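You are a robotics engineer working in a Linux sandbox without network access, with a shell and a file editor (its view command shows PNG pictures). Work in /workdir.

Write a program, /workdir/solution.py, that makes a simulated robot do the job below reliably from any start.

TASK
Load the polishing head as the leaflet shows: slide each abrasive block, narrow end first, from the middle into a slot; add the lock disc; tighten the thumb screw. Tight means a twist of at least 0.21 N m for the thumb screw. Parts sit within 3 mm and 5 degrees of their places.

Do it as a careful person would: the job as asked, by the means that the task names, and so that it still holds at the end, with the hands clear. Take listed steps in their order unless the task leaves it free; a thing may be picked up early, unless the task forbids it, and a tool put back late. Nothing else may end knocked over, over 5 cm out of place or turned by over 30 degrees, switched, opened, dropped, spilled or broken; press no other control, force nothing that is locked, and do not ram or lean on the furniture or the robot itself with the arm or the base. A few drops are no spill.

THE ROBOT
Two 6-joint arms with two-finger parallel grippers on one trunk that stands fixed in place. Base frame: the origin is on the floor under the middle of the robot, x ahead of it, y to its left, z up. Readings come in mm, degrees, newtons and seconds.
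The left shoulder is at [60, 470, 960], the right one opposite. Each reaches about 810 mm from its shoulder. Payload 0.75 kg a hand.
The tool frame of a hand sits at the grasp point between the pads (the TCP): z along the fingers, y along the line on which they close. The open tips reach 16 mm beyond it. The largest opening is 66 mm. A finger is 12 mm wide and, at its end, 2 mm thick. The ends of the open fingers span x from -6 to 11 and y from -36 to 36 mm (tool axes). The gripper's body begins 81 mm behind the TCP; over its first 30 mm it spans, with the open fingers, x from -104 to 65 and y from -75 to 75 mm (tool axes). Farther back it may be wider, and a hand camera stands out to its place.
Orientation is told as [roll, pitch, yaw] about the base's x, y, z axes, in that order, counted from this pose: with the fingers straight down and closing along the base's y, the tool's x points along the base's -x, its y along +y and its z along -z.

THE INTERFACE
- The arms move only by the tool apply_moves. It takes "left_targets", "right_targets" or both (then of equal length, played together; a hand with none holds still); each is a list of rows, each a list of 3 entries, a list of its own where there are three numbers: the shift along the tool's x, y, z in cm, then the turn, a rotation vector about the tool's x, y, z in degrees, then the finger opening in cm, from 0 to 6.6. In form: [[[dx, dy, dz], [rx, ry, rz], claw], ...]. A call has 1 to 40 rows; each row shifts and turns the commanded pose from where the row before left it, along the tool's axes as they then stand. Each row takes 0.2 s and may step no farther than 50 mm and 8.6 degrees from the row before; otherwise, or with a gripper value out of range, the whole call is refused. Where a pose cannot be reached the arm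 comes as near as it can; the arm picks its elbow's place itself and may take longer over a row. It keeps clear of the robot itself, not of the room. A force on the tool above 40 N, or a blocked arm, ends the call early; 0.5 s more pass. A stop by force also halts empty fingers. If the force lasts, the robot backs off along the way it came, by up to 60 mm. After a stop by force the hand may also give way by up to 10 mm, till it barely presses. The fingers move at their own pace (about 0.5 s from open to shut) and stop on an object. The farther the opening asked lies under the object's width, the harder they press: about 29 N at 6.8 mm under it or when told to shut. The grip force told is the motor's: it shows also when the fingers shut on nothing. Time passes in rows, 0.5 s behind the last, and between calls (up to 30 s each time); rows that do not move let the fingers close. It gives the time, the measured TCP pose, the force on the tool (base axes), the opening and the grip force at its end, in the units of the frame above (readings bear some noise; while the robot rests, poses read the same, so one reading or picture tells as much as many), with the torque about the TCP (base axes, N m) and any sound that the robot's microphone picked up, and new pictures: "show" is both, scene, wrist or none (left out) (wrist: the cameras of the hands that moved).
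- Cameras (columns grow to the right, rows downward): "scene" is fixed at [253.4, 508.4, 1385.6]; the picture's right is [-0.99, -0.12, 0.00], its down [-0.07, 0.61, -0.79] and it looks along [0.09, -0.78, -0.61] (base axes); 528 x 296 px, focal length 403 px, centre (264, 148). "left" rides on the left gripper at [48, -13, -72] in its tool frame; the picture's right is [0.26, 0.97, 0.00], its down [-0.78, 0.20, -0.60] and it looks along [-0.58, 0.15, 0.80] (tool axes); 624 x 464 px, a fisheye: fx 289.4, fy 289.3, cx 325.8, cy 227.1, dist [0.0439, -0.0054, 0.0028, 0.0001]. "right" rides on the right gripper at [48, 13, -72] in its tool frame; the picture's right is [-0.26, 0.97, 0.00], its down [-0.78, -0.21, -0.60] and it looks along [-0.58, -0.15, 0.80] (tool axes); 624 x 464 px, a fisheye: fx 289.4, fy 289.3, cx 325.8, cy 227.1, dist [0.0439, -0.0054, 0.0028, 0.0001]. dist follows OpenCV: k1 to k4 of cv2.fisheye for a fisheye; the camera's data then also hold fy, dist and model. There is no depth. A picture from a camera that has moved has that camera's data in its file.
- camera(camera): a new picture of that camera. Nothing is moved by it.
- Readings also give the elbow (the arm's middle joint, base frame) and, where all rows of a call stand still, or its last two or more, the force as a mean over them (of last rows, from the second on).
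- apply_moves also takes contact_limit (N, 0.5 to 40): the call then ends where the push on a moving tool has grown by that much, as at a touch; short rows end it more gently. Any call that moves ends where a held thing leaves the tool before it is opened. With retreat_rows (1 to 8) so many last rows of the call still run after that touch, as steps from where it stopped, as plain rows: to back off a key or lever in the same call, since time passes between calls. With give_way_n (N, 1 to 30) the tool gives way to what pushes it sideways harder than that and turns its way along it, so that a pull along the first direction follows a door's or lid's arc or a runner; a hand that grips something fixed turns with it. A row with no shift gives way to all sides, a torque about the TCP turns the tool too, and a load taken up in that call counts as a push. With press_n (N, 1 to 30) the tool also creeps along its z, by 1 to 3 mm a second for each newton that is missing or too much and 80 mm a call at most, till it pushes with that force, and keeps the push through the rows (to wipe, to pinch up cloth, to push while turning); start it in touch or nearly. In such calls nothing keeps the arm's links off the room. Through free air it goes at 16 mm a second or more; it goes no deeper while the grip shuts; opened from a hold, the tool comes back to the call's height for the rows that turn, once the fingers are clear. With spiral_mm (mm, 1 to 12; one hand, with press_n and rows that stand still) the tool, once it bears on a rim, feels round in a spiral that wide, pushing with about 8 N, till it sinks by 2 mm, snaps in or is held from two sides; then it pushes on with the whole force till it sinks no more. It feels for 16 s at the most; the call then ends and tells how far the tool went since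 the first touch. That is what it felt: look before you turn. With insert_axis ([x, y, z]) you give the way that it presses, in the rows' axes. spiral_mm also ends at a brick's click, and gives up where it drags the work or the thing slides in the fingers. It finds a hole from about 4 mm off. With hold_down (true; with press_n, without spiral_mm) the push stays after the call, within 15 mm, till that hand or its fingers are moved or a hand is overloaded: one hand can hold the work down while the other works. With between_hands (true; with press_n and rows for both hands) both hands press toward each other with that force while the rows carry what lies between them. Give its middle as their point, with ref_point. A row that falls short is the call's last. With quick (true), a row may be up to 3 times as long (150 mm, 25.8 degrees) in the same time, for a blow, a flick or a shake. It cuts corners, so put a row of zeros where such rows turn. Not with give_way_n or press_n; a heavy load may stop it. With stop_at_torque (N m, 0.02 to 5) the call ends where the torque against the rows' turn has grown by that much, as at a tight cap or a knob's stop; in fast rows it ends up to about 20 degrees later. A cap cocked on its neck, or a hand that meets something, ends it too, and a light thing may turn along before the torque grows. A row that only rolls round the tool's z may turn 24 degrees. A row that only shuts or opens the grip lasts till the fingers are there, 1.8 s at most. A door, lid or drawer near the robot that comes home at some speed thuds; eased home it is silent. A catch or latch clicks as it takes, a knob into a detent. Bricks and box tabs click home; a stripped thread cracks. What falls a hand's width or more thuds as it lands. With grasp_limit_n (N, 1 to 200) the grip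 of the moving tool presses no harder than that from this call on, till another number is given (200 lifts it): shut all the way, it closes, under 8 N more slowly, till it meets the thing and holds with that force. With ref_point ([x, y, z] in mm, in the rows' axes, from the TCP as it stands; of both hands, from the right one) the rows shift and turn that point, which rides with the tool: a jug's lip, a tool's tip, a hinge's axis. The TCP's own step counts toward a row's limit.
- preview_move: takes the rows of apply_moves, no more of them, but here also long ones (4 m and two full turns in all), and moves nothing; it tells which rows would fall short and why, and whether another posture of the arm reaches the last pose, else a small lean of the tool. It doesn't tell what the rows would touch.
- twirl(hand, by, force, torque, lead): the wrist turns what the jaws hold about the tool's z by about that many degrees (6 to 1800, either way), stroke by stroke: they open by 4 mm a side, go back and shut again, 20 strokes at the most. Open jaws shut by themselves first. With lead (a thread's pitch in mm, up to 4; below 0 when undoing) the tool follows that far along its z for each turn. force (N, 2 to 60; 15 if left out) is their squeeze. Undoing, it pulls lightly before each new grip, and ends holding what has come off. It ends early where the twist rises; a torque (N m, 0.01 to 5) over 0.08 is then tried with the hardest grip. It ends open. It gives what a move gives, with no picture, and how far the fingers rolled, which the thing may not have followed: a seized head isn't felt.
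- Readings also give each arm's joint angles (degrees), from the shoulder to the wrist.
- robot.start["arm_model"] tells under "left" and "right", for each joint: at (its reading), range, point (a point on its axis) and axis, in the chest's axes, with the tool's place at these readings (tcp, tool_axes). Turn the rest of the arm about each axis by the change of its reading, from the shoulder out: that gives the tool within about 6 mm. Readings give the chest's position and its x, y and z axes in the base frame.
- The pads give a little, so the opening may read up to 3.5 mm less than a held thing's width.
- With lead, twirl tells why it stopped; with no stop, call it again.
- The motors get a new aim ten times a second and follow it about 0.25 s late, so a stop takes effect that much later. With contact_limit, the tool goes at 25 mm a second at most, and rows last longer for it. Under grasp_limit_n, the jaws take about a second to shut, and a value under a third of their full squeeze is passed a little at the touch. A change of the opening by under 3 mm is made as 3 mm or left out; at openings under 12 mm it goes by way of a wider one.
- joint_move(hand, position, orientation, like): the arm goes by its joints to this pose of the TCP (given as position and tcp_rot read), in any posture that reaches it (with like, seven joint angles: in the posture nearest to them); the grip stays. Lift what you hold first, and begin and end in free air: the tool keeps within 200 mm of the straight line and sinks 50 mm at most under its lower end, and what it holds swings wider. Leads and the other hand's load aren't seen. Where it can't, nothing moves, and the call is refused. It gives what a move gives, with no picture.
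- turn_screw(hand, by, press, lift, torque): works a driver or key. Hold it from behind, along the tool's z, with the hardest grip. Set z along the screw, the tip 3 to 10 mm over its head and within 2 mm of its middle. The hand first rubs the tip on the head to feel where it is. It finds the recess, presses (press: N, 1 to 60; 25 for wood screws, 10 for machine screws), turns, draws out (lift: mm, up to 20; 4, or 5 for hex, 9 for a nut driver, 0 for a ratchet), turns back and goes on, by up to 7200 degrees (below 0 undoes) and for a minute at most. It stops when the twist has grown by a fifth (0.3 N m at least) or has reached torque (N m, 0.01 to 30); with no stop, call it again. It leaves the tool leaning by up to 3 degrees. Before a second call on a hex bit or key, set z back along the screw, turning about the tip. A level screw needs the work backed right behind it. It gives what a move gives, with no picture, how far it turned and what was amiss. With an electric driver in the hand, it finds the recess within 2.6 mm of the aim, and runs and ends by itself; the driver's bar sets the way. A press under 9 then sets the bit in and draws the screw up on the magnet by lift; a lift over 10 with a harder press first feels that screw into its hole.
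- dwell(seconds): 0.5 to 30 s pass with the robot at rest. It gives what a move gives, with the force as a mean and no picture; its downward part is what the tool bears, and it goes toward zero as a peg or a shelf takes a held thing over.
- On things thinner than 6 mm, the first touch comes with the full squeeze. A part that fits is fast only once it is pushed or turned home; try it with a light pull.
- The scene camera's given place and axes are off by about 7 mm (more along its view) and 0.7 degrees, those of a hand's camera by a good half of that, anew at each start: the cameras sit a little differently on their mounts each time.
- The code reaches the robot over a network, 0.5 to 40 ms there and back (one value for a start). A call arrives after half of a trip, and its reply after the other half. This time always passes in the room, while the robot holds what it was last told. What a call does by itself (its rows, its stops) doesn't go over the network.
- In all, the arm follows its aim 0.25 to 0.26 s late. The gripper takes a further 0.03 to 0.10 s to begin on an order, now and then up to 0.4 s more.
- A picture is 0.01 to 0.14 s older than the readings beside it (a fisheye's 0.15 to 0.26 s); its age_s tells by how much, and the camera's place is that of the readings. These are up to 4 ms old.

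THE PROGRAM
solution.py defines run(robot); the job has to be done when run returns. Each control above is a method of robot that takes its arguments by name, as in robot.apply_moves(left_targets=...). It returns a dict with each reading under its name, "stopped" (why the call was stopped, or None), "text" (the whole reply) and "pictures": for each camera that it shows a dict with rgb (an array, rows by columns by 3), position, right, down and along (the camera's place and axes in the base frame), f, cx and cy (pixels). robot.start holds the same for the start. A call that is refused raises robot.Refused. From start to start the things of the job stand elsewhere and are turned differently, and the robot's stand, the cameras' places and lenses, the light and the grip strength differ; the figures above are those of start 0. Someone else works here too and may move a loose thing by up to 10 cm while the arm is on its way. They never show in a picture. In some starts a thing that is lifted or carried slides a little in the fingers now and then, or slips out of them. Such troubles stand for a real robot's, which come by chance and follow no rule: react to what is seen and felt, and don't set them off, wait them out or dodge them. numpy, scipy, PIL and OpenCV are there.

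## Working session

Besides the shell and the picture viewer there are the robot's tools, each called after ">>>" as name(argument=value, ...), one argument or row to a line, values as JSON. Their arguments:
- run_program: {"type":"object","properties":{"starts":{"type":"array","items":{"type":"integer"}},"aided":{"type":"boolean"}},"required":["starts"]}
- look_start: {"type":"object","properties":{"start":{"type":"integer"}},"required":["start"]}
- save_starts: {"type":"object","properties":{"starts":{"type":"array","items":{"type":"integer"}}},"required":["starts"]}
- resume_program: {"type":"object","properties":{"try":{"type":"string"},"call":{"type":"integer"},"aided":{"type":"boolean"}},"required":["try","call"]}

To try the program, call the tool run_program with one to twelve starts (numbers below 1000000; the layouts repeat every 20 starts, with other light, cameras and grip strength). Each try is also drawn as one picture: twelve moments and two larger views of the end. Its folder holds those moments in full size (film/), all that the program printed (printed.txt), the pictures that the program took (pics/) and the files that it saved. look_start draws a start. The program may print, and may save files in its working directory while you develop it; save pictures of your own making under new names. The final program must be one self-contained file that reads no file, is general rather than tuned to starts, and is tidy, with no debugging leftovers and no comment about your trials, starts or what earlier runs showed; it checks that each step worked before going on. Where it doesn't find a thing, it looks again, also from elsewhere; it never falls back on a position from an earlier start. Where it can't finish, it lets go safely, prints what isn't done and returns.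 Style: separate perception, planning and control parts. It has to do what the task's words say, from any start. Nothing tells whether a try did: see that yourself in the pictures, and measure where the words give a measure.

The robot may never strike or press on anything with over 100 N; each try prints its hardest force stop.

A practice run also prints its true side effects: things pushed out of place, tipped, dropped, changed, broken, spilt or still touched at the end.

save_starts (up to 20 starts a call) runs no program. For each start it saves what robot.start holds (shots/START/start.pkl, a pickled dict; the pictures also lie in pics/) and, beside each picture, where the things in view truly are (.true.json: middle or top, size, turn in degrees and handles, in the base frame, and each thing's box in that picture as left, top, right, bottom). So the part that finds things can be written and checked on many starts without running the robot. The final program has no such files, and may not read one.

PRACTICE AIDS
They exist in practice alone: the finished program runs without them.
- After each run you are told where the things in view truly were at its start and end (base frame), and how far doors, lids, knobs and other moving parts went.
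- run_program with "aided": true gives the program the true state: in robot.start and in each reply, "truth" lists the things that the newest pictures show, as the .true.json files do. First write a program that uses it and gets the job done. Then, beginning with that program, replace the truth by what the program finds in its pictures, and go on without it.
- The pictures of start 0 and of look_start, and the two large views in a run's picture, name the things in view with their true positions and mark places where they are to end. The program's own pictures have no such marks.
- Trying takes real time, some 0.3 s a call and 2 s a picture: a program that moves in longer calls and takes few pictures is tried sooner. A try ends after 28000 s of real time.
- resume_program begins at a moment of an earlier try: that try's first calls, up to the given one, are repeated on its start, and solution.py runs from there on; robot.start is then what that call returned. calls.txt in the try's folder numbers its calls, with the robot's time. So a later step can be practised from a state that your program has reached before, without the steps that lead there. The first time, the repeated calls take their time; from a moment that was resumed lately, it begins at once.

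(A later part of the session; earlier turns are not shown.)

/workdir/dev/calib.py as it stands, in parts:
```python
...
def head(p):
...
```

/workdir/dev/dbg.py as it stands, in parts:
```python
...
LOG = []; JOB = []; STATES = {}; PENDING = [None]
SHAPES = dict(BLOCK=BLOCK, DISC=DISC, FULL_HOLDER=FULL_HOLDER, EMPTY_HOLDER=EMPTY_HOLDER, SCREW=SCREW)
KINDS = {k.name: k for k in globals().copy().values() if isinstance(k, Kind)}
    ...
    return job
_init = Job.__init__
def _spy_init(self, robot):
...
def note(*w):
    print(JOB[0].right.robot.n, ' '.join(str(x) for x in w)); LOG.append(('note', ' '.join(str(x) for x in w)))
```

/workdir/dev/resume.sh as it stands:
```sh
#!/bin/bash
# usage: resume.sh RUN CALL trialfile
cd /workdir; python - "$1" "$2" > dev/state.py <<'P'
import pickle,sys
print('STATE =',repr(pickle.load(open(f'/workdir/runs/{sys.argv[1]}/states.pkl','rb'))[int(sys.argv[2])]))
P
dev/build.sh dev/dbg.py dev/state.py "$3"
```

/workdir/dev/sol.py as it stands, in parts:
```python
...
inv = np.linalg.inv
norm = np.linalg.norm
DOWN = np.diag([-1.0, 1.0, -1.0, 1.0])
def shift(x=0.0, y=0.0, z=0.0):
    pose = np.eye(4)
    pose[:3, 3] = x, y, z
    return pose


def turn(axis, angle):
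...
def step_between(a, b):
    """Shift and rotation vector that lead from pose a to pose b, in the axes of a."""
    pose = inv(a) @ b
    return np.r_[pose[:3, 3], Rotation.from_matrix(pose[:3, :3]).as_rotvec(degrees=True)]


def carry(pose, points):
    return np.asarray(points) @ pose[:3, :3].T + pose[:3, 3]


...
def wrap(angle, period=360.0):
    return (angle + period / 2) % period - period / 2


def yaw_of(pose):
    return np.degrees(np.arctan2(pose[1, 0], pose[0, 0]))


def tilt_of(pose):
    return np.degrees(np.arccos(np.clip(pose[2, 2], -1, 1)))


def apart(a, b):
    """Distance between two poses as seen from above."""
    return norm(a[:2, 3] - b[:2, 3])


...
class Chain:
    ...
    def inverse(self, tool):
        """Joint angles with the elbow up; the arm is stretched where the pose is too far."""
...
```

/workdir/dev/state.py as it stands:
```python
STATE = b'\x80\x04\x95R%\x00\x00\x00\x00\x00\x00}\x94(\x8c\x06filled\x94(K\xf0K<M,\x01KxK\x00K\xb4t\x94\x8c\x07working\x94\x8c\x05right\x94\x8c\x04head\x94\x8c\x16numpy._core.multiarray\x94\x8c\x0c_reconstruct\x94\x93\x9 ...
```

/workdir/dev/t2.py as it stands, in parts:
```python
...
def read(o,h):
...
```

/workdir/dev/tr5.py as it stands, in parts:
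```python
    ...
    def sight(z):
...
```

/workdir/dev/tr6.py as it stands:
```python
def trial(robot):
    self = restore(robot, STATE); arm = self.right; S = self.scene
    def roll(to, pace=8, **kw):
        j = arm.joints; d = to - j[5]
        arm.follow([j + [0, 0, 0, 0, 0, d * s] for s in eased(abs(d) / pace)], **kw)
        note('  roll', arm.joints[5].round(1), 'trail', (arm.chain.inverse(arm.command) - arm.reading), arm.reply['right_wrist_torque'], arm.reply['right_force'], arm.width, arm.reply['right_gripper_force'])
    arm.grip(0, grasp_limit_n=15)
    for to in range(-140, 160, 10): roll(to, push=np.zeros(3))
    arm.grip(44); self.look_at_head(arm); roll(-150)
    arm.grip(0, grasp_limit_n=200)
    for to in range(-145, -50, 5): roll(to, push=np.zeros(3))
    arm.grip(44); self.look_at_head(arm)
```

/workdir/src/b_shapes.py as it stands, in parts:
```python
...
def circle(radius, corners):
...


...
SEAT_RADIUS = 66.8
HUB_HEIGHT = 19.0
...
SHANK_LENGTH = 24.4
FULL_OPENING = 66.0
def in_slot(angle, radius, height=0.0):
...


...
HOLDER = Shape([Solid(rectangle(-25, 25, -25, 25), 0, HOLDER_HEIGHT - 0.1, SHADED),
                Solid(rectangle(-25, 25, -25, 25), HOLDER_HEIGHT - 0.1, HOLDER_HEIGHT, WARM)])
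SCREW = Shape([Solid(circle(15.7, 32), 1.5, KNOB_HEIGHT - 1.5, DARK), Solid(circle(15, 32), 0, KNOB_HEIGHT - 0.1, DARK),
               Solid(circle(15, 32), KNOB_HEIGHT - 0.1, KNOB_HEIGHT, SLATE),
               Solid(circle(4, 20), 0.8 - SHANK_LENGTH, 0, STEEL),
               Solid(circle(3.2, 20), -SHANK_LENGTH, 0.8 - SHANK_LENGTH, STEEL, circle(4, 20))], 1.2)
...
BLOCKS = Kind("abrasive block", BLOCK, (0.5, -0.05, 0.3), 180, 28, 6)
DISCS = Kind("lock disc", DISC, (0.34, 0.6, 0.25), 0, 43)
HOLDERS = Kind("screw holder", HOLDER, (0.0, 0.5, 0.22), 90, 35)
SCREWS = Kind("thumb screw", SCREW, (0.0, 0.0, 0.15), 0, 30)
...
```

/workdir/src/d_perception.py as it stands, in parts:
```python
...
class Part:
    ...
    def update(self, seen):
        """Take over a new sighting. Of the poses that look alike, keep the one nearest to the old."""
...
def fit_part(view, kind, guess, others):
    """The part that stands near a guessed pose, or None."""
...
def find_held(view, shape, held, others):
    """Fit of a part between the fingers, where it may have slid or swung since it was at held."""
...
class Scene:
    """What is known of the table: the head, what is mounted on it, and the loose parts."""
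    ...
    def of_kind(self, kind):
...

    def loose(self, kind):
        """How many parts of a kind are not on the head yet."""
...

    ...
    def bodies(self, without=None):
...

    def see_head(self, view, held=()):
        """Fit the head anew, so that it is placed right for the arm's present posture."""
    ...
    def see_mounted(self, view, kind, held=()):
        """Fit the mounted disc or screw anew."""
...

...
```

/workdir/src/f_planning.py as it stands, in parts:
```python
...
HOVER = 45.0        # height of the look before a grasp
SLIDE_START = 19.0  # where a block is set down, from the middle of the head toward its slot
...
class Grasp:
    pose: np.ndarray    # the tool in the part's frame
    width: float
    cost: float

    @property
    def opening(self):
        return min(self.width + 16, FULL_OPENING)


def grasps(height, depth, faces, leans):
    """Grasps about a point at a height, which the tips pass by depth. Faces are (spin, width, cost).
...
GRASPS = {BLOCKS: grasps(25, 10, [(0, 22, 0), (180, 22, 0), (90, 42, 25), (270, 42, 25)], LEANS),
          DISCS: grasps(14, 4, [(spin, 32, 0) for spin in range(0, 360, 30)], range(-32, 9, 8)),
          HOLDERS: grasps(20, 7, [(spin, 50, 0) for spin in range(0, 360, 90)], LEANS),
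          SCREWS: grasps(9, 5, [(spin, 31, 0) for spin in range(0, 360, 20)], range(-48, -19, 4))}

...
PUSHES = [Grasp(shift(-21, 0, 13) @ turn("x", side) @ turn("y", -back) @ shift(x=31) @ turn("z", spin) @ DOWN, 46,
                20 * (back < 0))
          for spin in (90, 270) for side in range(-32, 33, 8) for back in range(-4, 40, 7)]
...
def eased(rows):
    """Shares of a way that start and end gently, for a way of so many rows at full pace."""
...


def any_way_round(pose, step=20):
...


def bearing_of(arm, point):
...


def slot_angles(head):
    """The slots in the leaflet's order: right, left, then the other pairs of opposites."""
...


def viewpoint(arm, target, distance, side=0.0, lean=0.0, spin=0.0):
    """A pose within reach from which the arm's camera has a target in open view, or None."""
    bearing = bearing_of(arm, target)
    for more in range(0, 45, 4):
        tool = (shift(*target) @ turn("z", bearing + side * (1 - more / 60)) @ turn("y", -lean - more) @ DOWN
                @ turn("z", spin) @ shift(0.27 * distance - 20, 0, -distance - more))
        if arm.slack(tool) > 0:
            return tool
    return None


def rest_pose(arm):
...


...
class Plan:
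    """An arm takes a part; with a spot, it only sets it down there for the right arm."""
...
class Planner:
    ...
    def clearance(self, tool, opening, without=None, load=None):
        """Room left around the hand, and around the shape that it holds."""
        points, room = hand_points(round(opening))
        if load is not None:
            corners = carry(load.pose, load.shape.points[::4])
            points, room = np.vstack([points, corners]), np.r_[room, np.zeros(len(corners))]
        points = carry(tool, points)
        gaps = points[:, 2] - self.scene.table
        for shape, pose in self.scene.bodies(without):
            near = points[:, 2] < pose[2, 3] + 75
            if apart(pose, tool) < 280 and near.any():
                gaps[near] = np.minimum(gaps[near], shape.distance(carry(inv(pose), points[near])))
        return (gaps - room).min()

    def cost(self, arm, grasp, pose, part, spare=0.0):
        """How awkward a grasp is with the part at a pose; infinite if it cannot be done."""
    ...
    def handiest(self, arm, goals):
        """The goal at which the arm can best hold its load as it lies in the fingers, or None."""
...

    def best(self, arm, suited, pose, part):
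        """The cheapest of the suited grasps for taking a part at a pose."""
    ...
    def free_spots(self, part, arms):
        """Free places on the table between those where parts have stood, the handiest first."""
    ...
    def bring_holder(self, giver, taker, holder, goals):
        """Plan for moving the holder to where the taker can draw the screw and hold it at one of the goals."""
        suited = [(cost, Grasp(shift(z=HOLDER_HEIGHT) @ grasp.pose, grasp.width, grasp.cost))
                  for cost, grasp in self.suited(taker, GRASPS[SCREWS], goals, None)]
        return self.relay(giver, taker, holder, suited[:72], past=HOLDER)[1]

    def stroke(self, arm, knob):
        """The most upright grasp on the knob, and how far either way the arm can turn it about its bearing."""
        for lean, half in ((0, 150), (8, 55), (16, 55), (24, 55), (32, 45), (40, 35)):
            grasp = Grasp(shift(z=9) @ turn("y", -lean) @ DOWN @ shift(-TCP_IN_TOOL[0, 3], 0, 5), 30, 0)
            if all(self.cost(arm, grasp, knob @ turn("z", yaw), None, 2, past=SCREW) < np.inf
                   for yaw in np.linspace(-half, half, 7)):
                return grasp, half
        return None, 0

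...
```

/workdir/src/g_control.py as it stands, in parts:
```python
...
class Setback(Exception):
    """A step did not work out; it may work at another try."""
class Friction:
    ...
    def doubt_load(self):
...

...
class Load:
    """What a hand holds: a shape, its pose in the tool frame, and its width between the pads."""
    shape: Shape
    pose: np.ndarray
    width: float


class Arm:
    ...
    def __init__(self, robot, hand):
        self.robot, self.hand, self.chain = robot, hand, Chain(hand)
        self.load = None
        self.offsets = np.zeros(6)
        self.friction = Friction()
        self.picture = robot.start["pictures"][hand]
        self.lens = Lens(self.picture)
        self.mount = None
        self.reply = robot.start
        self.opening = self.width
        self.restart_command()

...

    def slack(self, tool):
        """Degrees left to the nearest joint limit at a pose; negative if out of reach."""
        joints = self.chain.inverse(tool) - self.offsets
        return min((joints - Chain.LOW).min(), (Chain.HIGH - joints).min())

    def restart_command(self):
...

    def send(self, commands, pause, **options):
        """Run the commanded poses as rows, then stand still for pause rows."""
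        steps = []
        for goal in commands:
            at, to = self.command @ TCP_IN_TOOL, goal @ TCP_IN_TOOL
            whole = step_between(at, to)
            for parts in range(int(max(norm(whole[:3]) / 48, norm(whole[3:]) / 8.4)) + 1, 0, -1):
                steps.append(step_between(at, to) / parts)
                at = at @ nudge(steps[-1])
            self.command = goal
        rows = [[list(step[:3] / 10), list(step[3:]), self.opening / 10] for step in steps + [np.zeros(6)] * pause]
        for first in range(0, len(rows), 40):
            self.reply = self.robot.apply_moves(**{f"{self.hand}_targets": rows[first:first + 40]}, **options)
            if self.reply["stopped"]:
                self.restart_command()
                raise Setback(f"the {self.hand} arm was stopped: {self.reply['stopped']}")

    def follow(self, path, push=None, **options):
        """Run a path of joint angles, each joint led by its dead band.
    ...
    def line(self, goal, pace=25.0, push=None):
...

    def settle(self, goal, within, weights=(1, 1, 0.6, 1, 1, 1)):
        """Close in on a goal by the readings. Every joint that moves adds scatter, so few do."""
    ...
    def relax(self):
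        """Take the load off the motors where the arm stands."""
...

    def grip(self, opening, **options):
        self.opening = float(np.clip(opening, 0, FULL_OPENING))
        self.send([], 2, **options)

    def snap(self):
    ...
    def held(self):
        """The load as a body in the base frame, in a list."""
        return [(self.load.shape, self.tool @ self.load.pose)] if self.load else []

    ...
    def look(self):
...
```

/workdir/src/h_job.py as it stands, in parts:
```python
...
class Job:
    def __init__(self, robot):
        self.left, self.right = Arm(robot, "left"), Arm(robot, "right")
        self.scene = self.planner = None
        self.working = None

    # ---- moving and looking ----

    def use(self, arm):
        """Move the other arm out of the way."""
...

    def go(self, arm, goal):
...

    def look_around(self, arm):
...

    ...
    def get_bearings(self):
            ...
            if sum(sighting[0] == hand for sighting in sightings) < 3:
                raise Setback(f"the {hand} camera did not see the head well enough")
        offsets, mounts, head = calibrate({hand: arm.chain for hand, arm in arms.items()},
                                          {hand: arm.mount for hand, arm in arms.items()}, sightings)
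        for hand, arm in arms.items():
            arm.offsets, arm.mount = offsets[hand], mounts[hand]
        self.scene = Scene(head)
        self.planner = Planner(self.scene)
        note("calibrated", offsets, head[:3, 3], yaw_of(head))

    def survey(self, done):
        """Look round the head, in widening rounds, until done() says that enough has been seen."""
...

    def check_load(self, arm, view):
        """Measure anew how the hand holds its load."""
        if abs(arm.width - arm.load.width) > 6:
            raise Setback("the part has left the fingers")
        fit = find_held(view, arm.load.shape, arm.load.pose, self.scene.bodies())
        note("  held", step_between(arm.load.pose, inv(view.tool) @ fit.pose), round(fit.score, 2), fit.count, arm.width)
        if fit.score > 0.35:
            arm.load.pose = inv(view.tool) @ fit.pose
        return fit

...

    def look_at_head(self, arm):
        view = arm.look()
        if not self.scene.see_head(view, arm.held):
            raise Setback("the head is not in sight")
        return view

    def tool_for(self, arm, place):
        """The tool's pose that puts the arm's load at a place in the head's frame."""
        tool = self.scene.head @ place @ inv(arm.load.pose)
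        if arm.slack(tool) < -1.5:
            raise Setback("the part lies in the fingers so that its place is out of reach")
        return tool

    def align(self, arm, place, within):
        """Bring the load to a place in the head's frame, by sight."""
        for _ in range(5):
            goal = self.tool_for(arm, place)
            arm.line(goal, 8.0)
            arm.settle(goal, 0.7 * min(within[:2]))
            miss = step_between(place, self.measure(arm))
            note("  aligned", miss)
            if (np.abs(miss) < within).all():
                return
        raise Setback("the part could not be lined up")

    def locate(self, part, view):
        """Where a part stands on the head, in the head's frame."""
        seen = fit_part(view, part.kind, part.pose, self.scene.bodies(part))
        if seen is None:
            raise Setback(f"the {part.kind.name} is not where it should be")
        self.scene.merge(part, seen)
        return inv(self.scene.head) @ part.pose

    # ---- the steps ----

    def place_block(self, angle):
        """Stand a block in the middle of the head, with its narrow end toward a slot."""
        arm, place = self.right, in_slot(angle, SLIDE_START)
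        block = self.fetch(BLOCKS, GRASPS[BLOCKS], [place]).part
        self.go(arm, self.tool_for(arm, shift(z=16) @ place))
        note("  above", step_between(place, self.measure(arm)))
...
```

```bash
cd /workdir && python - <<'E'
p='src/f_planning.py';s=open(p).read()
s=s.replace(", past=HOLDER)",")").replace(", past=SCREW)",")").replace("SCREWS: grasps(9, 5,","SCREWS: grasps(10, 5,")
s=s.replace("corners = carry(load.pose, load.shape.points[::4])","corners = carry(load.pose, load.part.kind.shape.points[::4])")
open(p,'w').write(s)

p='src/g_control.py';s=open(p).read()
s=s.replace('''    """What a hand holds: a shape, its pose in the tool frame, and its width between the pads."""
    shape: Shape
''','''    """What a hand holds: a part, its pose in the tool frame, and its width between the pads."""
    part: Part
''')
s=s.replace('''        self.opening = self.width
''','''        self.opening = self.ajar = self.width
''')
s=s.replace('''    def slack(self''','''    @property
    def twist(self):
        """Torque that the wrist gives about the tool's z, the joint's own friction included."""
        return -self.tool[:3, 2] @ self.reply[f"{self.hand}_wrist_torque"]

    def slack(self''')
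s=s.replace('''            self.reply = self.robot.apply_moves(**{f"{self.hand}_targets": rows[first:first + 40]}, **options)
''','''            try:
                self.reply = self.robot.apply_moves(**{f"{self.hand}_targets": rows[first:first + 40]}, **options)
            except self.robot.Refused as refusal:
                self.restart_command()
                raise Setback(f"a move of the {self.hand} arm was refused: {refusal}")
''')
s=s.replace('''    def grip(self, opening, **options):
        self.opening = float(np.clip(opening, 0, FULL_OPENING))
        self.send([], 2, **options)
''','''    def open(self, opening=None):
        """Open the fingers so far, or as far as they were open before."""
        self.opening = self.ajar = float(opening or self.ajar)
        self.send([], 2)

    def shut(self, force=200):
        self.opening = 0.0
        self.send([], 2, grasp_limit_n=force)
''')
s=s.replace("[(self.load.shape, self.tool @ self.load.pose)]","[(self.load.part.kind.shape, self.tool @ self.load.pose)]")
open(p,'w').write(s)

p='src/h_job.py';s=open(p).read()
s=s.replace('''        self.working = None
''','''        self.working = None
        self.calibrated = self.tight = False
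        self.holder_home = None
''')
s=s.replace('''        note("calibrated", offsets, head[:3, 3], yaw_of(head))
''','''        self.calibrated = True
        note("calibrated", offsets, head[:3, 3], yaw_of(head))
        self.survey(self.all_found)

    def all_found(self):
        held = [arm.load.part for arm in (self.left, self.right) if arm.load]
        return all(sum(part.kind is kind for part in self.scene.parts + held) >= self.scene.loose(kind) for kind in KINDS)
''')
s=s[:s.index("    def check_load")]+'''    def look_at_head(self, arm):
        view = arm.look()
        if not self.scene.see_head(view, arm.held):
            raise Setback("the head is not in sight")
        return view

    def check_load(self, arm, view):
        """Measure anew how the hand holds its load."""
        load = arm.load
        if abs(arm.width - load.width) > 6:
            raise Setback(f"the {load.part.kind.name} has left the fingers")
        fit = find_held(view, load.part.kind.shape, load.pose, self.scene.bodies())
        note("  held", step_between(load.pose, inv(view.tool) @ fit.pose), round(fit.score, 2), fit.count, arm.width)
        if fit.score > 0.35:
            load.pose = inv(view.tool) @ fit.pose

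    def measure(self, arm):
        """Look at the head and the arm's load; returns the load's pose in the head's frame."""
        view = self.look_at_head(arm)
        if DISCS in self.scene.mounted:
            self.scene.see_mounted(view, DISCS, arm.held)
        self.check_load(arm, view)
        return inv(self.scene.head) @ arm.tool @ arm.load.pose

    def locate(self, part, view):
        """Where a part stands on the head, in the head's frame."""
        seen = fit_part(view, part.kind, part.pose, self.scene.bodies(part))
        if seen is None:
            raise Setback(f"the {part.kind.name} is not where it should be")
        part.update(seen)
        return inv(self.scene.head) @ part.pose

    # ---- handling ----

    def take(self, plan):
        """Look closely, and shut the fingers on the part. False if the scene is not as planned."""
        arm, part, grasp = plan.arm, plan.part, plan.grasp
        note("take", arm.hand, part.kind.name, part.pose[:3, 3], round(yaw_of(part.pose)), "lead", round(part.lead, 2),
             "spin", round(yaw_of(grasp.pose @ DOWN)), "lean", round(tilt_of(grasp.pose @ DOWN)), plan.spot is not None and plan.spot[:2, 3])
        self.use(arm)
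        self.go(arm, shift(z=HOVER) @ part.pose @ grasp.pose)
        arm.open(grasp.opening)
        for rise, within in ((HOVER, 15), (0, 5)):
            expected = part.pose
            view = self.look_around(arm) if rise else arm.look()
            seen = part in self.scene.parts and fit_part(view, part.kind, part.pose, self.scene.bodies(part))
            if seen:
                part.update(seen)
            moved = step_between(expected, part.pose)
            note("  seen", bool(seen), moved, round(part.lead, 2))
            if not seen or norm(moved) > within or self.planner.cost(arm, grasp, part.pose, part, -1) == np.inf:
                if not rise:
                    arm.line(shift(z=HOVER) @ arm.tool)
                if not seen:
                    self.planner.failed.append(grasp)
                return False
            arm.line(part.pose @ grasp.pose, 15.0)
            arm.settle(part.pose @ grasp.pose, 1.5 if rise else 0.9)
        arm.shut()
        held = inv(arm.tool) @ part.pose
        note("  shut", arm.width, step_between(inv(grasp.pose), held))
        if abs(arm.width - grasp.width) > 5:
            self.planner.failed.append(grasp)
            raise Setback(f"the fingers did not shut on the {part.kind.name}")
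        self.scene.parts.remove(part)
        self.planner.failed.clear()
        arm.friction.doubt_load()
        arm.load = Load(part, shift(y=-carry(held, grasp.pose[:3, 3])[1]) @ held, arm.width)
        return True

    def release(self, arm):
        """Let go of the load where it is, and lift the hand clear. Returns the part."""
        part, part.pose = arm.load.part, None
        part.pose = arm.tool @ arm.load.pose
        arm.relax()
        arm.load = None
        arm.open()
        arm.friction.doubt_load()
        self.scene.parts.append(part)
        arm.line(shift(z=HOVER) @ arm.tool, 15.0)
        return part

    def set_down(self, arm, spot):
        """Stand the held part on the table, and see that it is there."""
        self.go(arm, shift(z=20) @ spot @ inv(arm.load.pose))
        self.check_load(arm, self.look_around(arm))
        goal = spot @ inv(arm.load.pose)
        if arm.slack(goal) < -1.5 or self.planner.clearance(goal, arm.width, load=arm.load) < -5:
            raise Setback("the place on the table cannot be used")
        arm.line(goal, 6.0, push=(0, 0, -4))
        note("  down", step_between(goal, arm.tool))
        self.release(arm).pose = spot
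        self.look_around(arm)

    def put_aside(self, arm):
        """Stand the held part on any free spot, so that it can be taken anew."""
        spots = self.planner.free_spots(arm.load.part, [arm, self.right])[:40:2]
        spot = self.planner.handiest(arm, [pose for spot in spots for pose in any_way_round(spot, 30)])
        if spot is None:
            raise Setback("no place was found for the held part")
        self.set_down(arm, spot)

    def fetch(self, kind, takers, goals):
        """Get a part of a kind into a taker's hand; returns the arm and the handiest of the goals on the head."""
        scene, planner = self.scene, self.planner
        for _ in range(10):
            arm, poses = self.working, [scene.head @ goal for goal in goals]
            if arm.load:
                pose = planner.handiest(arm, poses) if arm in takers and arm.load.part.kind is kind else None
                if pose is not None:
                    return arm, inv(scene.head) @ pose
                self.put_aside(arm)
            if not self.survey(lambda: scene.of_kind(kind)):
                raise Setback(f"no {kind.name} was found")
            parts = list(filter(scene.is_on_plate, scene.of_kind(kind))) or scene.of_kind(kind)
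            plan = planner.fetch((self.left, self.right), takers, parts, poses)
            if plan is None and kind is SCREWS:
                plan = self.borrow_holder(parts[0], poses)
            if plan is None:
                raise Setback(f"no {kind.name} is within reach")
            if self.take(plan) and plan.spot is not None:
                self.set_down(plan.arm, plan.spot)
        raise Setback(f"no {kind.name} could be taken")

    def borrow_holder(self, screw, goals):
        """Plan for bringing the screw over in its holder, or None."""
        for holder in self.scene.of_kind(HOLDERS):
            if apart(holder.pose, screw.pose) < 5:
                self.scene.parts.remove(screw)
                if self.holder_home is None:
                    self.holder_home = holder.pose
                return self.planner.bring_holder(self.left, self.right, holder, goals)
        return None

    def tool_for(self, arm, place):
        """The tool's pose that puts the arm's load at a place in the head's frame."""
        tool = self.scene.head @ place @ inv(arm.load.pose)
        if arm.slack(tool) < -2.5:
            raise Setback("the part lies in the fingers so that its place is out of reach")
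        return tool

    def hover(self, arm, place, height):
        """Carry the load to above a place on the head, and look."""
        self.go(arm, self.tool_for(arm, shift(z=height) @ place))
        note("  above", step_between(place, self.measure(arm)))

    def align(self, arm, place, across, upward=2.0, turned=2.0):
        """Bring the load to a place in the head's frame, by sight. Less is asked for at each further try."""
        for leeway in (1, 1, 1.2, 1.5, 2):
            goal = self.tool_for(arm, place)
            arm.line(goal, 8.0)
            arm.settle(goal, 0.7 * across * leeway)
            miss = step_between(place, self.measure(arm))
            note("  aligned", miss)
            if max(norm(miss[:2]) / across, abs(miss[2]) / upward, norm(miss[3:]) / turned) < leeway:
                return
        raise Setback("the part could not be lined up")

    # ---- the blocks ----

    def load_block(self):
        angle = next(angle for angle in slot_angles(self.scene.head) if angle not in self.scene.filled)
        for block, slot in product(self.scene.of_kind(BLOCKS), range(0, 360, 60)):
            if slot not in self.scene.filled and stands_before(inv(self.scene.head) @ block.pose, slot):
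                return self.slide_home(block, slot)
        return self.slide_home(self.place_block(angle), angle)

    def place_block(self, angle):
        """Stand a block in the middle of the head, with its narrow end toward a slot."""
        arm, place = self.fetch(BLOCKS, [self.right], [in_slot(angle, SLIDE_START)])
        self.hover(arm, place, 35)
        self.align(arm, shift(z=4) @ place, 1.8, 3, 3)
        arm.line(self.tool_for(arm, shift(z=-1.5) @ place), 3.0, push=(0, 0, 0))
        note("  down", step_between(place, inv(self.scene.head) @ arm.tool @ arm.load.pose))
        block = self.release(arm)
        block.pose, block.lead = self.scene.head @ place, 1.0
        return block

    def slide_home(self, block, angle):
        """Push a block that stands before or in its slot up to the stop."""
        arm = self.right
        radius = apart(block.pose, self.scene.head)
        pushes = self.planner.suited(arm, PUSHES, [self.scene.head @ in_slot(angle, r)
                                                   for r in (radius - 5, SEAT_RADIUS + 3)], block, max)
        if not pushes:
            raise Setback("the slot is out of reach")
        push = pushes[0][1]
        note("  push", pushes[0][0], step_between(np.eye(4), push.pose @ DOWN))

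        def tool_at(radius, height=0.0):
            return self.scene.head @ in_slot(angle, radius, height) @ push.pose

        self.use(arm)
        self.go(arm, tool_at(radius - 5, 35))
        arm.open(push.opening)
        for beyond in (3, 6, 9, None):
            seen = self.locate(block, self.look_at_head(arm))
            radius = (turn("z", -angle) @ seen)[0, 3]
            note("  block", step_between(in_slot(angle, SEAT_RADIUS), seen))
            if beyond is None or not stands_before(seen, angle) or radius > SEAT_RADIUS - 1:
                break
            arm.line(tool_at(radius - 5, 2), 12.0)
            arm.settle(tool_at(radius - 5, 2), 1.5)
            arm.line(tool_at(SEAT_RADIUS + beyond, -1), 5.0, push=(0, 0, 0))
            note("  pushed", step_between(in_slot(angle, SEAT_RADIUS), inv(self.scene.head) @ arm.tool @ inv(push.pose)), arm.reply["right_force"])
            block.pose = self.scene.head @ in_slot(angle, SEAT_RADIUS - 1)
            arm.line(tool_at(SEAT_RADIUS - 6), 5.0)
            arm.line(tool_at(SEAT_RADIUS - 6, 35), 12.0)
        if not stands_before(seen, angle) or radius < SEAT_RADIUS - 1.5:
            raise Setback("the block did not slide home")
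        self.scene.parts.remove(block)
        self.scene.filled += (angle,)

    # ---- the disc and the screw ----

    def add_disc(self):
        arm, place = self.fetch(DISCS, [self.right], any_way_round(np.eye(4)))
        self.hover(arm, place, 60)
        for height, across in ((44, 1.3), (10, 1.0), (0.5, 0.7)):
            self.align(arm, shift(z=height) @ place, across, 1.5)
        disc = self.release(arm)
        seen = self.locate(disc, self.look_at_head(arm))
        note("  disc", step_between(place, seen))
        if norm(seen[:2, 3]) > 3 or seen[2, 3] > 2:
            raise Setback("the disc does not lie flat between the blocks")
        self.scene.parts.remove(disc)
        self.scene.mounted[DISCS] = seen

    def add_screw(self):
        """Stand the screw in the disc's hole."""
        scene = self.scene
        arm, place = self.fetch(SCREWS, [self.left, self.right], any_way_round(shift(z=SHANK_LENGTH + 6), 10))
        place = shift(z=-6) @ place

        def over_disc(height, aside=(0, 0)):
            return shift(*scene.mounted[DISCS][:2, 3] + aside, height) @ place

        self.hover(arm, place, HUB_HEIGHT + 30)
        for aside in ((0, 0), (0, 0), *circle(1.6, 6)):
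            self.align(arm, over_disc(HUB_HEIGHT + 4, aside), 1.2, turned=2.5)
            arm.line(self.tool_for(arm, over_disc(5, aside)), 4.0, push=(0, 0, 0))
            tip = self.measure(arm)[2, 3] - SHANK_LENGTH
            note("  tip", tip)
            if tip < HUB_HEIGHT - 4:
                break
        else:
            raise Setback("the screw did not go into the disc's hole")
        arm.line(self.tool_for(arm, shift(z=-5) @ place), 4.0, push=(0, 0, 0))
        note("  down", step_between(place, self.measure(arm)))
        screw = self.release(arm)
        screw.pose = scene.head @ over_disc(0)
        seen = self.locate(screw, self.look_at_head(arm))
        note("  screw", step_between(place, seen))
        if norm(seen[:2, 3]) > 4.5 or seen[2, 3] > SHANK_LENGTH + 3:
            raise Setback("the screw does not stand in the disc's hole")
        scene.parts.remove(screw)
        scene.mounted[SCREWS] = seen

    def tighten(self):
        """Turn the knob clockwise, stroke by stroke, until the wrist feels it tight."""
        arm, scene = self.right, self.scene

        def knob():
            x, y, z = scene.head[:3, 3]
            return shift(x, y, z + scene.mounted[SCREWS][2, 3]) @ turn("z", bearing_of(arm, scene.head[:3, 3]))

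        def see_knob():
            if not scene.see_mounted(self.look_at_head(arm), SCREWS):
                raise Setback("the screw is not in its place")
            note("  knob", scene.mounted[SCREWS][:3, 3])
            return scene.mounted[SCREWS][2, 3]

        grasp, half = self.planner.stroke(arm, knob())
        if grasp is None:
            raise Setback("the knob is out of reach")
        self.use(arm)
        self.go(arm, shift(z=HOVER) @ knob() @ turn("z", half) @ grasp.pose)
        arm.open(grasp.opening)
        wrist = Wrist(arm, grasp)
        wrist.feel_friction()
        wrist.roll(-wrist.rolled)
        see_knob()
        arm.line(knob() @ turn("z", half) @ grasp.pose, 10.0)
        for _ in range(1500 // half):
            see_knob()
            arm.settle(knob() @ turn("z", half) @ grasp.pose, 1.0)
            wrist.stroke(2 * half)
            arm.open()
            if wrist.hardest > Wrist.ENOUGH:
                break
            wrist.roll(-wrist.rolled)
        arm.line(shift(z=HOVER) @ arm.tool, 15.0)
        if wrist.hardest < Wrist.ENOUGH or see_knob() > HUB_HEIGHT + 2.5:
            raise Setback("the screw did not come tight on the disc")
        self.tight = True

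    def return_holder(self):
        scene, home, arm = self.scene, self.holder_home, self.left
        if not self.survey(lambda: arm.load or scene.of_kind(HOLDERS)):
            raise Setback("the screw holder was not found")
        if not arm.load:
            holder = min(scene.of_kind(HOLDERS), key=lambda part: apart(part.pose, home))
            if apart(holder.pose, home) < 12 and abs(wrap(yaw_of(holder.pose) - yaw_of(home))) < 10:
                self.holder_home = None
                return
            suited = self.planner.suited(arm, GRASPS[HOLDERS], [home], holder)
            grasp = self.planner.best(arm, suited, holder.pose, holder)[1]
            if grasp is None or not self.take(Plan(arm, holder, grasp)):
                raise Setback("the screw holder could not be taken")
        self.set_down(arm, home)

    # ---- the whole ----

    def open_steps(self):
        """What is still to do, in order: a description and a method for each step."""
        if not self.calibrated:
            return [("finding the head, and all that follows", self.get_bearings)]
        scene = self.scene
        steps = [("sliding a block into its slot", self.load_block)] * scene.loose(BLOCKS)
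        steps += [("adding the lock disc", self.add_disc)] * scene.loose(DISCS)
        steps += [("setting in the thumb screw", self.add_screw)] * scene.loose(SCREWS)
        steps += [("tightening the thumb screw", self.tighten)] * (not self.tight)
        return steps + [("putting the screw holder back", self.return_holder)] * (self.holder_home is not None)

    def come_clear(self):
        """Open an empty hand, and lift it above the parts."""
        arm = self.working
        arm.send([], 3)
        if arm.load and abs(arm.width - arm.load.width) > 6:
            arm.load = None
            arm.friction.doubt_load()
        if not arm.load:
            arm.open()
        if self.calibrated:
            arm.line(shift(z=max(0.0, self.scene.table + 120 - arm.tool[2, 3])) @ arm.tool, 12.0)

    def recover(self, setbacks):
        """Come clear after so many setbacks in a row, and see how things stand."""
        self.come_clear()
        if not self.calibrated:
            return
        arm = self.working
        self.look_around(arm)
        if arm.load and setbacks % 2 == 0:
            self.put_aside(arm)
        if not arm.load:
            self.survey(self.all_found)

    def work(self):
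        setbacks = 0
        for _ in range(40):
            if setbacks > 6 or not self.open_steps():
                break
            try:
                if setbacks:
                    self.recover(setbacks)
                self.open_steps()[0][1]()
                setbacks = 0
            except Setback as setback:
                print(f"Setback: {setback}")
                setbacks += 1

    def withdraw(self):
        """Set down what is still held, and take the hands away."""
        arm = self.working
        for step in (self.come_clear, lambda: arm.load and self.put_aside(arm), lambda: self.go(arm, rest_pose(arm))):
            try:
                step()
            except Setback as setback:
                print(f"Setback: {setback}")


def run(robot):
    job = Job(robot)
    job.work()
    job.withdraw()
    for description, _ in job.open_steps():
        print(f"Not done: {description}")
'''
s=s.replace("        part, part.pose = arm.load.part, None\n","        part = arm.load.part\n")
open(p,'w').write(s)

p='src/g_control.py';s=open(p).read()
s+='''
class Wrist:
    """Turns a knob with a grasp on it, and feels the twist."""

    SEATED, ENOUGH, AIM = 0.11, 0.27, 0.35    # N m
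    RUNNING_GRIP = 18                         # N; the pads slip before they can strain the thread

    def __init__(self, arm, grasp):
        self.arm, self.grasp = arm, grasp
        self.rolled = self.friction = self.hardest = 0.0

    def roll(self, angle, push=None):
        """Turn the hand clockwise about the knob's axis."""
        knob = self.arm.tool @ inv(self.grasp.pose)
        self.arm.follow([self.arm.chain.inverse(knob @ turn("z", -share * angle) @ self.grasp.pose)
                         for share in eased(abs(angle) / 8)], push)
        self.rolled += angle

    def feel_friction(self):
        """Read the wrist's own friction while the open hand turns."""
        readings = []
        for _ in range(8):
            self.roll(5)
            readings.append(self.arm.twist)
        self.friction = np.mean(readings[1:])
        note("  friction", np.array(readings))

    def steady_twist(self):
        readings = [self.arm.twist]
        for _ in range(2):
            self.arm.send([], 1)
            readings.append(self.arm.twist)
        return np.mean(readings) - self.friction

    def stroke(self, length):
        """Grip and turn: briskly while the screw runs free, in small steps once it bears."""
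        self.rolled, twist, bearing, felt = 0.0, 0.0, self.hardest > self.SEATED, []
        self.arm.shut(200 if bearing else self.RUNNING_GRIP)
        if abs(self.arm.width - self.grasp.width) > 4:
            raise Setback("the fingers did not shut on the knob")
        while self.rolled < length and twist < self.AIM:
            self.roll(3.5 if bearing else min(25, length - self.rolled), push=(0, 0, -1))
            twist = self.arm.twist - self.friction
            if twist > self.SEATED:
                twist = self.steady_twist()
            felt.append(twist)
            self.hardest = max(self.hardest, twist)
            if bearing != (twist > self.SEATED):
                bearing = not bearing
                self.arm.shut(200 if bearing else self.RUNNING_GRIP)
        note("  stroke", np.array(felt), self.arm.width)

'''
open(p,'w').write(s)

p='src/f_planning.py';s=open(p).read()
s=s.replace('''def viewpoint(''','''def stands_before(block, angle):
    """Whether a block, by its pose in the head's frame, can be pushed into the slot at an angle."""
    x, y, z, *rotation = step_between(in_slot(angle, 0), block)
    return 8 < x < SEAT_RADIUS + 3 and abs(y) < 4 and abs(z) < 3 and norm(rotation) < 10


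def viewpoint(''')
open(p,'w').write(s)

p='dev/dbg.py';s=open(p).read()
a=s.index("SHAPES = ");b=s.index("_init = Job")
s=s[:a]+'''KN = {k.name: k for k in KINDS}
def dump(job):
    if job.scene is None: return None
    S = job.scene
    d = dict(filled=S.filled, working=job.working and job.working.hand, head=S.head, table=S.table, mounted=[(k.name, b) for k, b in S.mounted.items()],
             parts=[(p.kind.name, p.pose, p.lead) for p in S.parts], places=list(S.places), job={k: v for k, v in vars(job).items() if k in ('calibrated', 'tight', 'holder_home')})
    for a in (job.left, job.right):
        d[a.hand] = dict(offsets=a.offsets, mount=a.mount, opening=a.opening, ajar=a.ajar, friction=dict(vars(a.friction)), lens=dict(vars(a.lens)), command=a.command,
                         load=a.load and (a.load.part.kind.name, a.load.pose, a.load.width))
    return pickle.dumps(d)
def restore(robot, blob):
    d = pickle.loads(blob)
    pics = robot.start.setdefault('pictures', {})
    for h in ('left', 'right'):
        if not pics.get(h): pics[h] = dict(f=289.4, fy=289.3, cx=325.8, cy=227.1, dist=[0, 0, 0, 0], rgb=np.ones((464, 624, 3), 'uint8'))
    job = Job(robot); S = job.scene = Scene(d['head']); job.planner = Planner(S); job.calibrated = True; vars(job).update(d.get('job', {}))
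    S.table = d['table']; S.places = d['places']
    if 'job' in d:
        S.mounted = {KN[a]: b for a, b in d['mounted']}; S.parts = [Part(KN[a], b, c) for a, b, c in d['parts']]; S.filled = d['filled']
    else:
        S.filled = d.get('filled') or tuple(round(yaw_of(b)) % 360 for a, b in d['mounted'])
        for a, b, c in d['parts']:
            S.parts += [Part(KN[a], b, c)] if a in KN else [Part(HOLDERS, b), Part(SCREWS, b @ shift(z=28))]
    for a in (job.left, job.right):
        e = d[a.hand]; a.offsets, a.mount, a.opening, a.command = e['offsets'], e['mount'], e['opening'], e['command']; a.ajar = e.get('ajar', 60)
        vars(a.friction).update(e['friction']); vars(a.lens).update(e['lens'])
        a.load = e['load'] and Load(Part(KN[e['load'][0]], np.eye(4)), *e['load'][1:])
        if d['working'] == a.hand: job.working = a
    return job
'''+s[b:]
s+='''_Setback_init = Setback.__init__
def _sb(self, *a): Exception.__init__(self, *a); note('!!', *a)
Setback.__init__ = _sb
'''
open(p,'w').write(s)
open('dev/tr_go.py','w').write('''def trial(robot):
    job = restore(robot, STATE)
    job.work(); job.withdraw()
    for description, _ in job.open_steps(): print("Not done:", description)
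''')
open('dev/tr_rec.py','w').write('''def trial(robot):
    job = restore(robot, STATE)
    job.recover(1)
    job.work(); job.withdraw()
    for description, _ in job.open_steps(): print("Not done:", description)
''')
E
dev/resume.sh 011_start8 228 dev/tr_go.py; python -c "import solution"
```

```text
(no output)
```

>>> resume_program(
  try="011_start8",
  call=228,
  aided=true,
)

```text
start 8: the program ran to its end; ended at 912 s after 201 calls; force stops 0; side effects: none; picture: runs/024_start8/film.png
truly, at the start (base frame, mm): abrasive block middle [317.0, 148.0, 740.0], turned -74.0 degrees; abrasive block middle [288.0, 64.0, 740.0], turned 50.0 degrees; abrasive block middle [299.0, -23.0, 740.0], turned 96.0 degrees; abrasive block middle [296.0, -140.0, 740.0], turned 14.0 degrees; abrasive block middle [317.0, -274.0, 740.0], turned -173.0 degrees; abrasive block middle [389.0, -294.0, 740.0], turned 36.0 degrees; lock disc middle [404.0, 53.0, 729.0], turned -91.0 degrees; thumb screw middle [449.0, 155.0, 744.0], turned -92.0 degrees; screw holder middle [449.0, 155.0, 734.0], turned -89.0 degrees; polishing head middle [475.0, -110.0, 746.0], turned -90.0 degrees; laid stone strip middle [553.0, 102.0, 728.0], turned 44.0 degrees; laid stone strip middle [566.0, 154.0, 728.0], turned -46.0 degrees; laid stone strip middle [577.0, 101.0, 728.0], turned 44.0 degrees; laid stone strip middle [555.0, 207.0, 728.0], turned 44.0 degrees; laid stone strip middle [590.0, 153.0, 728.0], turned -46.0 degrees; laid stone strip middle [601.0, 101.0, 728.0], turned 44.0 degrees
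truly, at the end (base frame, mm): abrasive block middle [418.0, -144.0, 784.0], turned -150.0 degrees; abrasive block middle [532.0, -76.0, 784.0], turned 30.0 degrees; abrasive block middle [533.0, -143.0, 784.0], turned -30.0 degrees; abrasive block middle [476.0, -44.0, 784.0], turned 90.0 degrees; abrasive block middle [418.0, -76.0, 784.0], turned 150.0 degrees; abrasive block middle [475.0, -176.0, 784.0], turned -90.0 degrees; lock disc middle [475.0, -111.0, 773.0], turned -121.0 degrees; thumb screw middle [475.0, -110.0, 779.0], turned -19.0 degrees; broken stone strip middle [533.0, 478.0, 724.0], turned -28.0 degrees; screw holder middle [449.0, 155.0, 734.0], turned -89.0 degrees; laid stone strip middle [558.0, 312.0, 728.0], turned 44.0 degrees; laid stone strip middle [571.0, 364.0, 728.0], turned -46.0 degrees; laid stone strip middle [581.0, 312.0, 728.0], turned 44.0 degrees; laid stone strip middle [595.0, 364.0, 728.0], turned -46.0 degrees; laid stone strip middle [568.0, 259.0, 728.0], turned -46.0 degrees; polishing head middle [475.0, -110.0, 746.0], turned -90.0 degrees
0 take right lock disc [415.77  54.92 714.5 ] 0 lead 0.0 spin 30 lean 16 False
5   seen True [-8.16 -2.37  3.77  0.25 -0.45 -0.  ] 0.0
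7   seen True [-0.31  0.01 -0.11  0.02  0.03  0.  ] 0.0
9   shut 31.7 [ 0.01  0.18  0.14 -0.   -0.01 -0.04]
13   held [-0.14  0.25  0.35 -0.02  0.07 -0.01] 0.62 349 31.7
13   above [-0.76  0.97 61.41 -0.22  0.09 -0.48]
21   held [-0.05  0.01  0.14  0.07 -0.05 -0.05] 0.63 351 31.7
21   aligned [-0.33 -0.27 -0.03 -0.34 -0.11 -0.22]
30   held [ 0.02 -0.01  0.    0.02 -0.01 -0.09] 0.63 299 31.7
30   aligned [ 1.07  0.38  0.32  0.39 -0.07  0.02]
33   held [-0.01  0.    0.06  0.04 -0.07 -0.  ] 0.67 296 31.7
33   aligned [-0.03  0.42  0.16  0.4   0.11 -0.1 ]
35   held [ 0.05  0.02 -0.01  0.04 -0.13 -0.02] 0.66 280 31.7
35   aligned [-0.11 -0.28 -0.03  0.04  0.09 -0.18]
39   disc [-0.34 -0.89  0.44  0.5  -0.44 -0.17]
39 take left thumb screw [454.98 156.19 742.64] 1 lead 0.0 spin -140 lean 36 False
44   seen True [-0.82 -0.26  2.31  0.04 -0.1   0.  ] 0.0
48   seen True [ 0.09 -0.01 -0.42  0.29 -0.16 -0.  ] 0.0
54   shut 29.9 [ 0.14 -0.23  0.8  -0.13 -0.12  0.15]
58   held [-0.35 -0.72 -0.44 -0.61  0.65  0.05] 0.73 180 29.9
58   above [ 1.49  0.53 44.09 -0.15  0.21 -0.03]
64   held [-0.02 -0.05 -0.03  0.05 -0.15  0.01] 0.74 159 29.9
64   aligned [-0.14 -0.01 -0.56  0.61 -0.01 -0.72]
66   held [ 0.39  0.45  0.23  0.3  -0.31  0.02] 0.72 139 29.9
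66   tip 6.802199546345449
68   held [ 0.5   0.37  0.07  0.16 -0.36  0.03] 0.73 144 29.9
68   down [ 0.43  1.22  0.03  0.29 -0.25 -0.3 ]
72   screw [ 0.55  1.26  0.52 -0.35  0.1  -0.11]
85   friction [0.09 0.09 0.1  0.11 0.08 0.09 0.1  0.11]
87   knob [ 0.3  -1.11 25.94]
89   knob [ 0.63 -1.05 25.98]
105   stroke [ 0.03 -0.01  0.05  0.06  0.06  0.05  0.03  0.09  0.02  0.01  0.04  0.07] 30.2
109   knob [ 0.54 -1.07 24.78]
125   stroke [ 0.08  0.08  0.03 -0.02  0.06  0.02  0.07  0.04  0.07  0.06  0.04  0.  ] 30.2
129   knob [ 0.72 -0.99 23.9 ]
143   stroke [ 0.01 -0.01  0.01  0.03 -0.02  0.09  0.06  0.08  0.02 -0.01  0.02  0.02] 30.4
147   knob [ 0.38 -1.02 22.53]
163   stroke [0.04 0.06 0.02 0.1  0.04 0.05 0.06 0.05 0.05 0.05 0.07 0.06] 30.4
167   knob [ 0.71 -1.1  21.78]
194   stroke [0.05 0.03 0.03 0.04 0.06 0.03 0.06 0.03 0.06 0.16 0.2  0.3  0.35 0.45] 30.4
197   knob [-0.37  0.45 21.12]
calls 201 robot time 911.8 cpu 12
```

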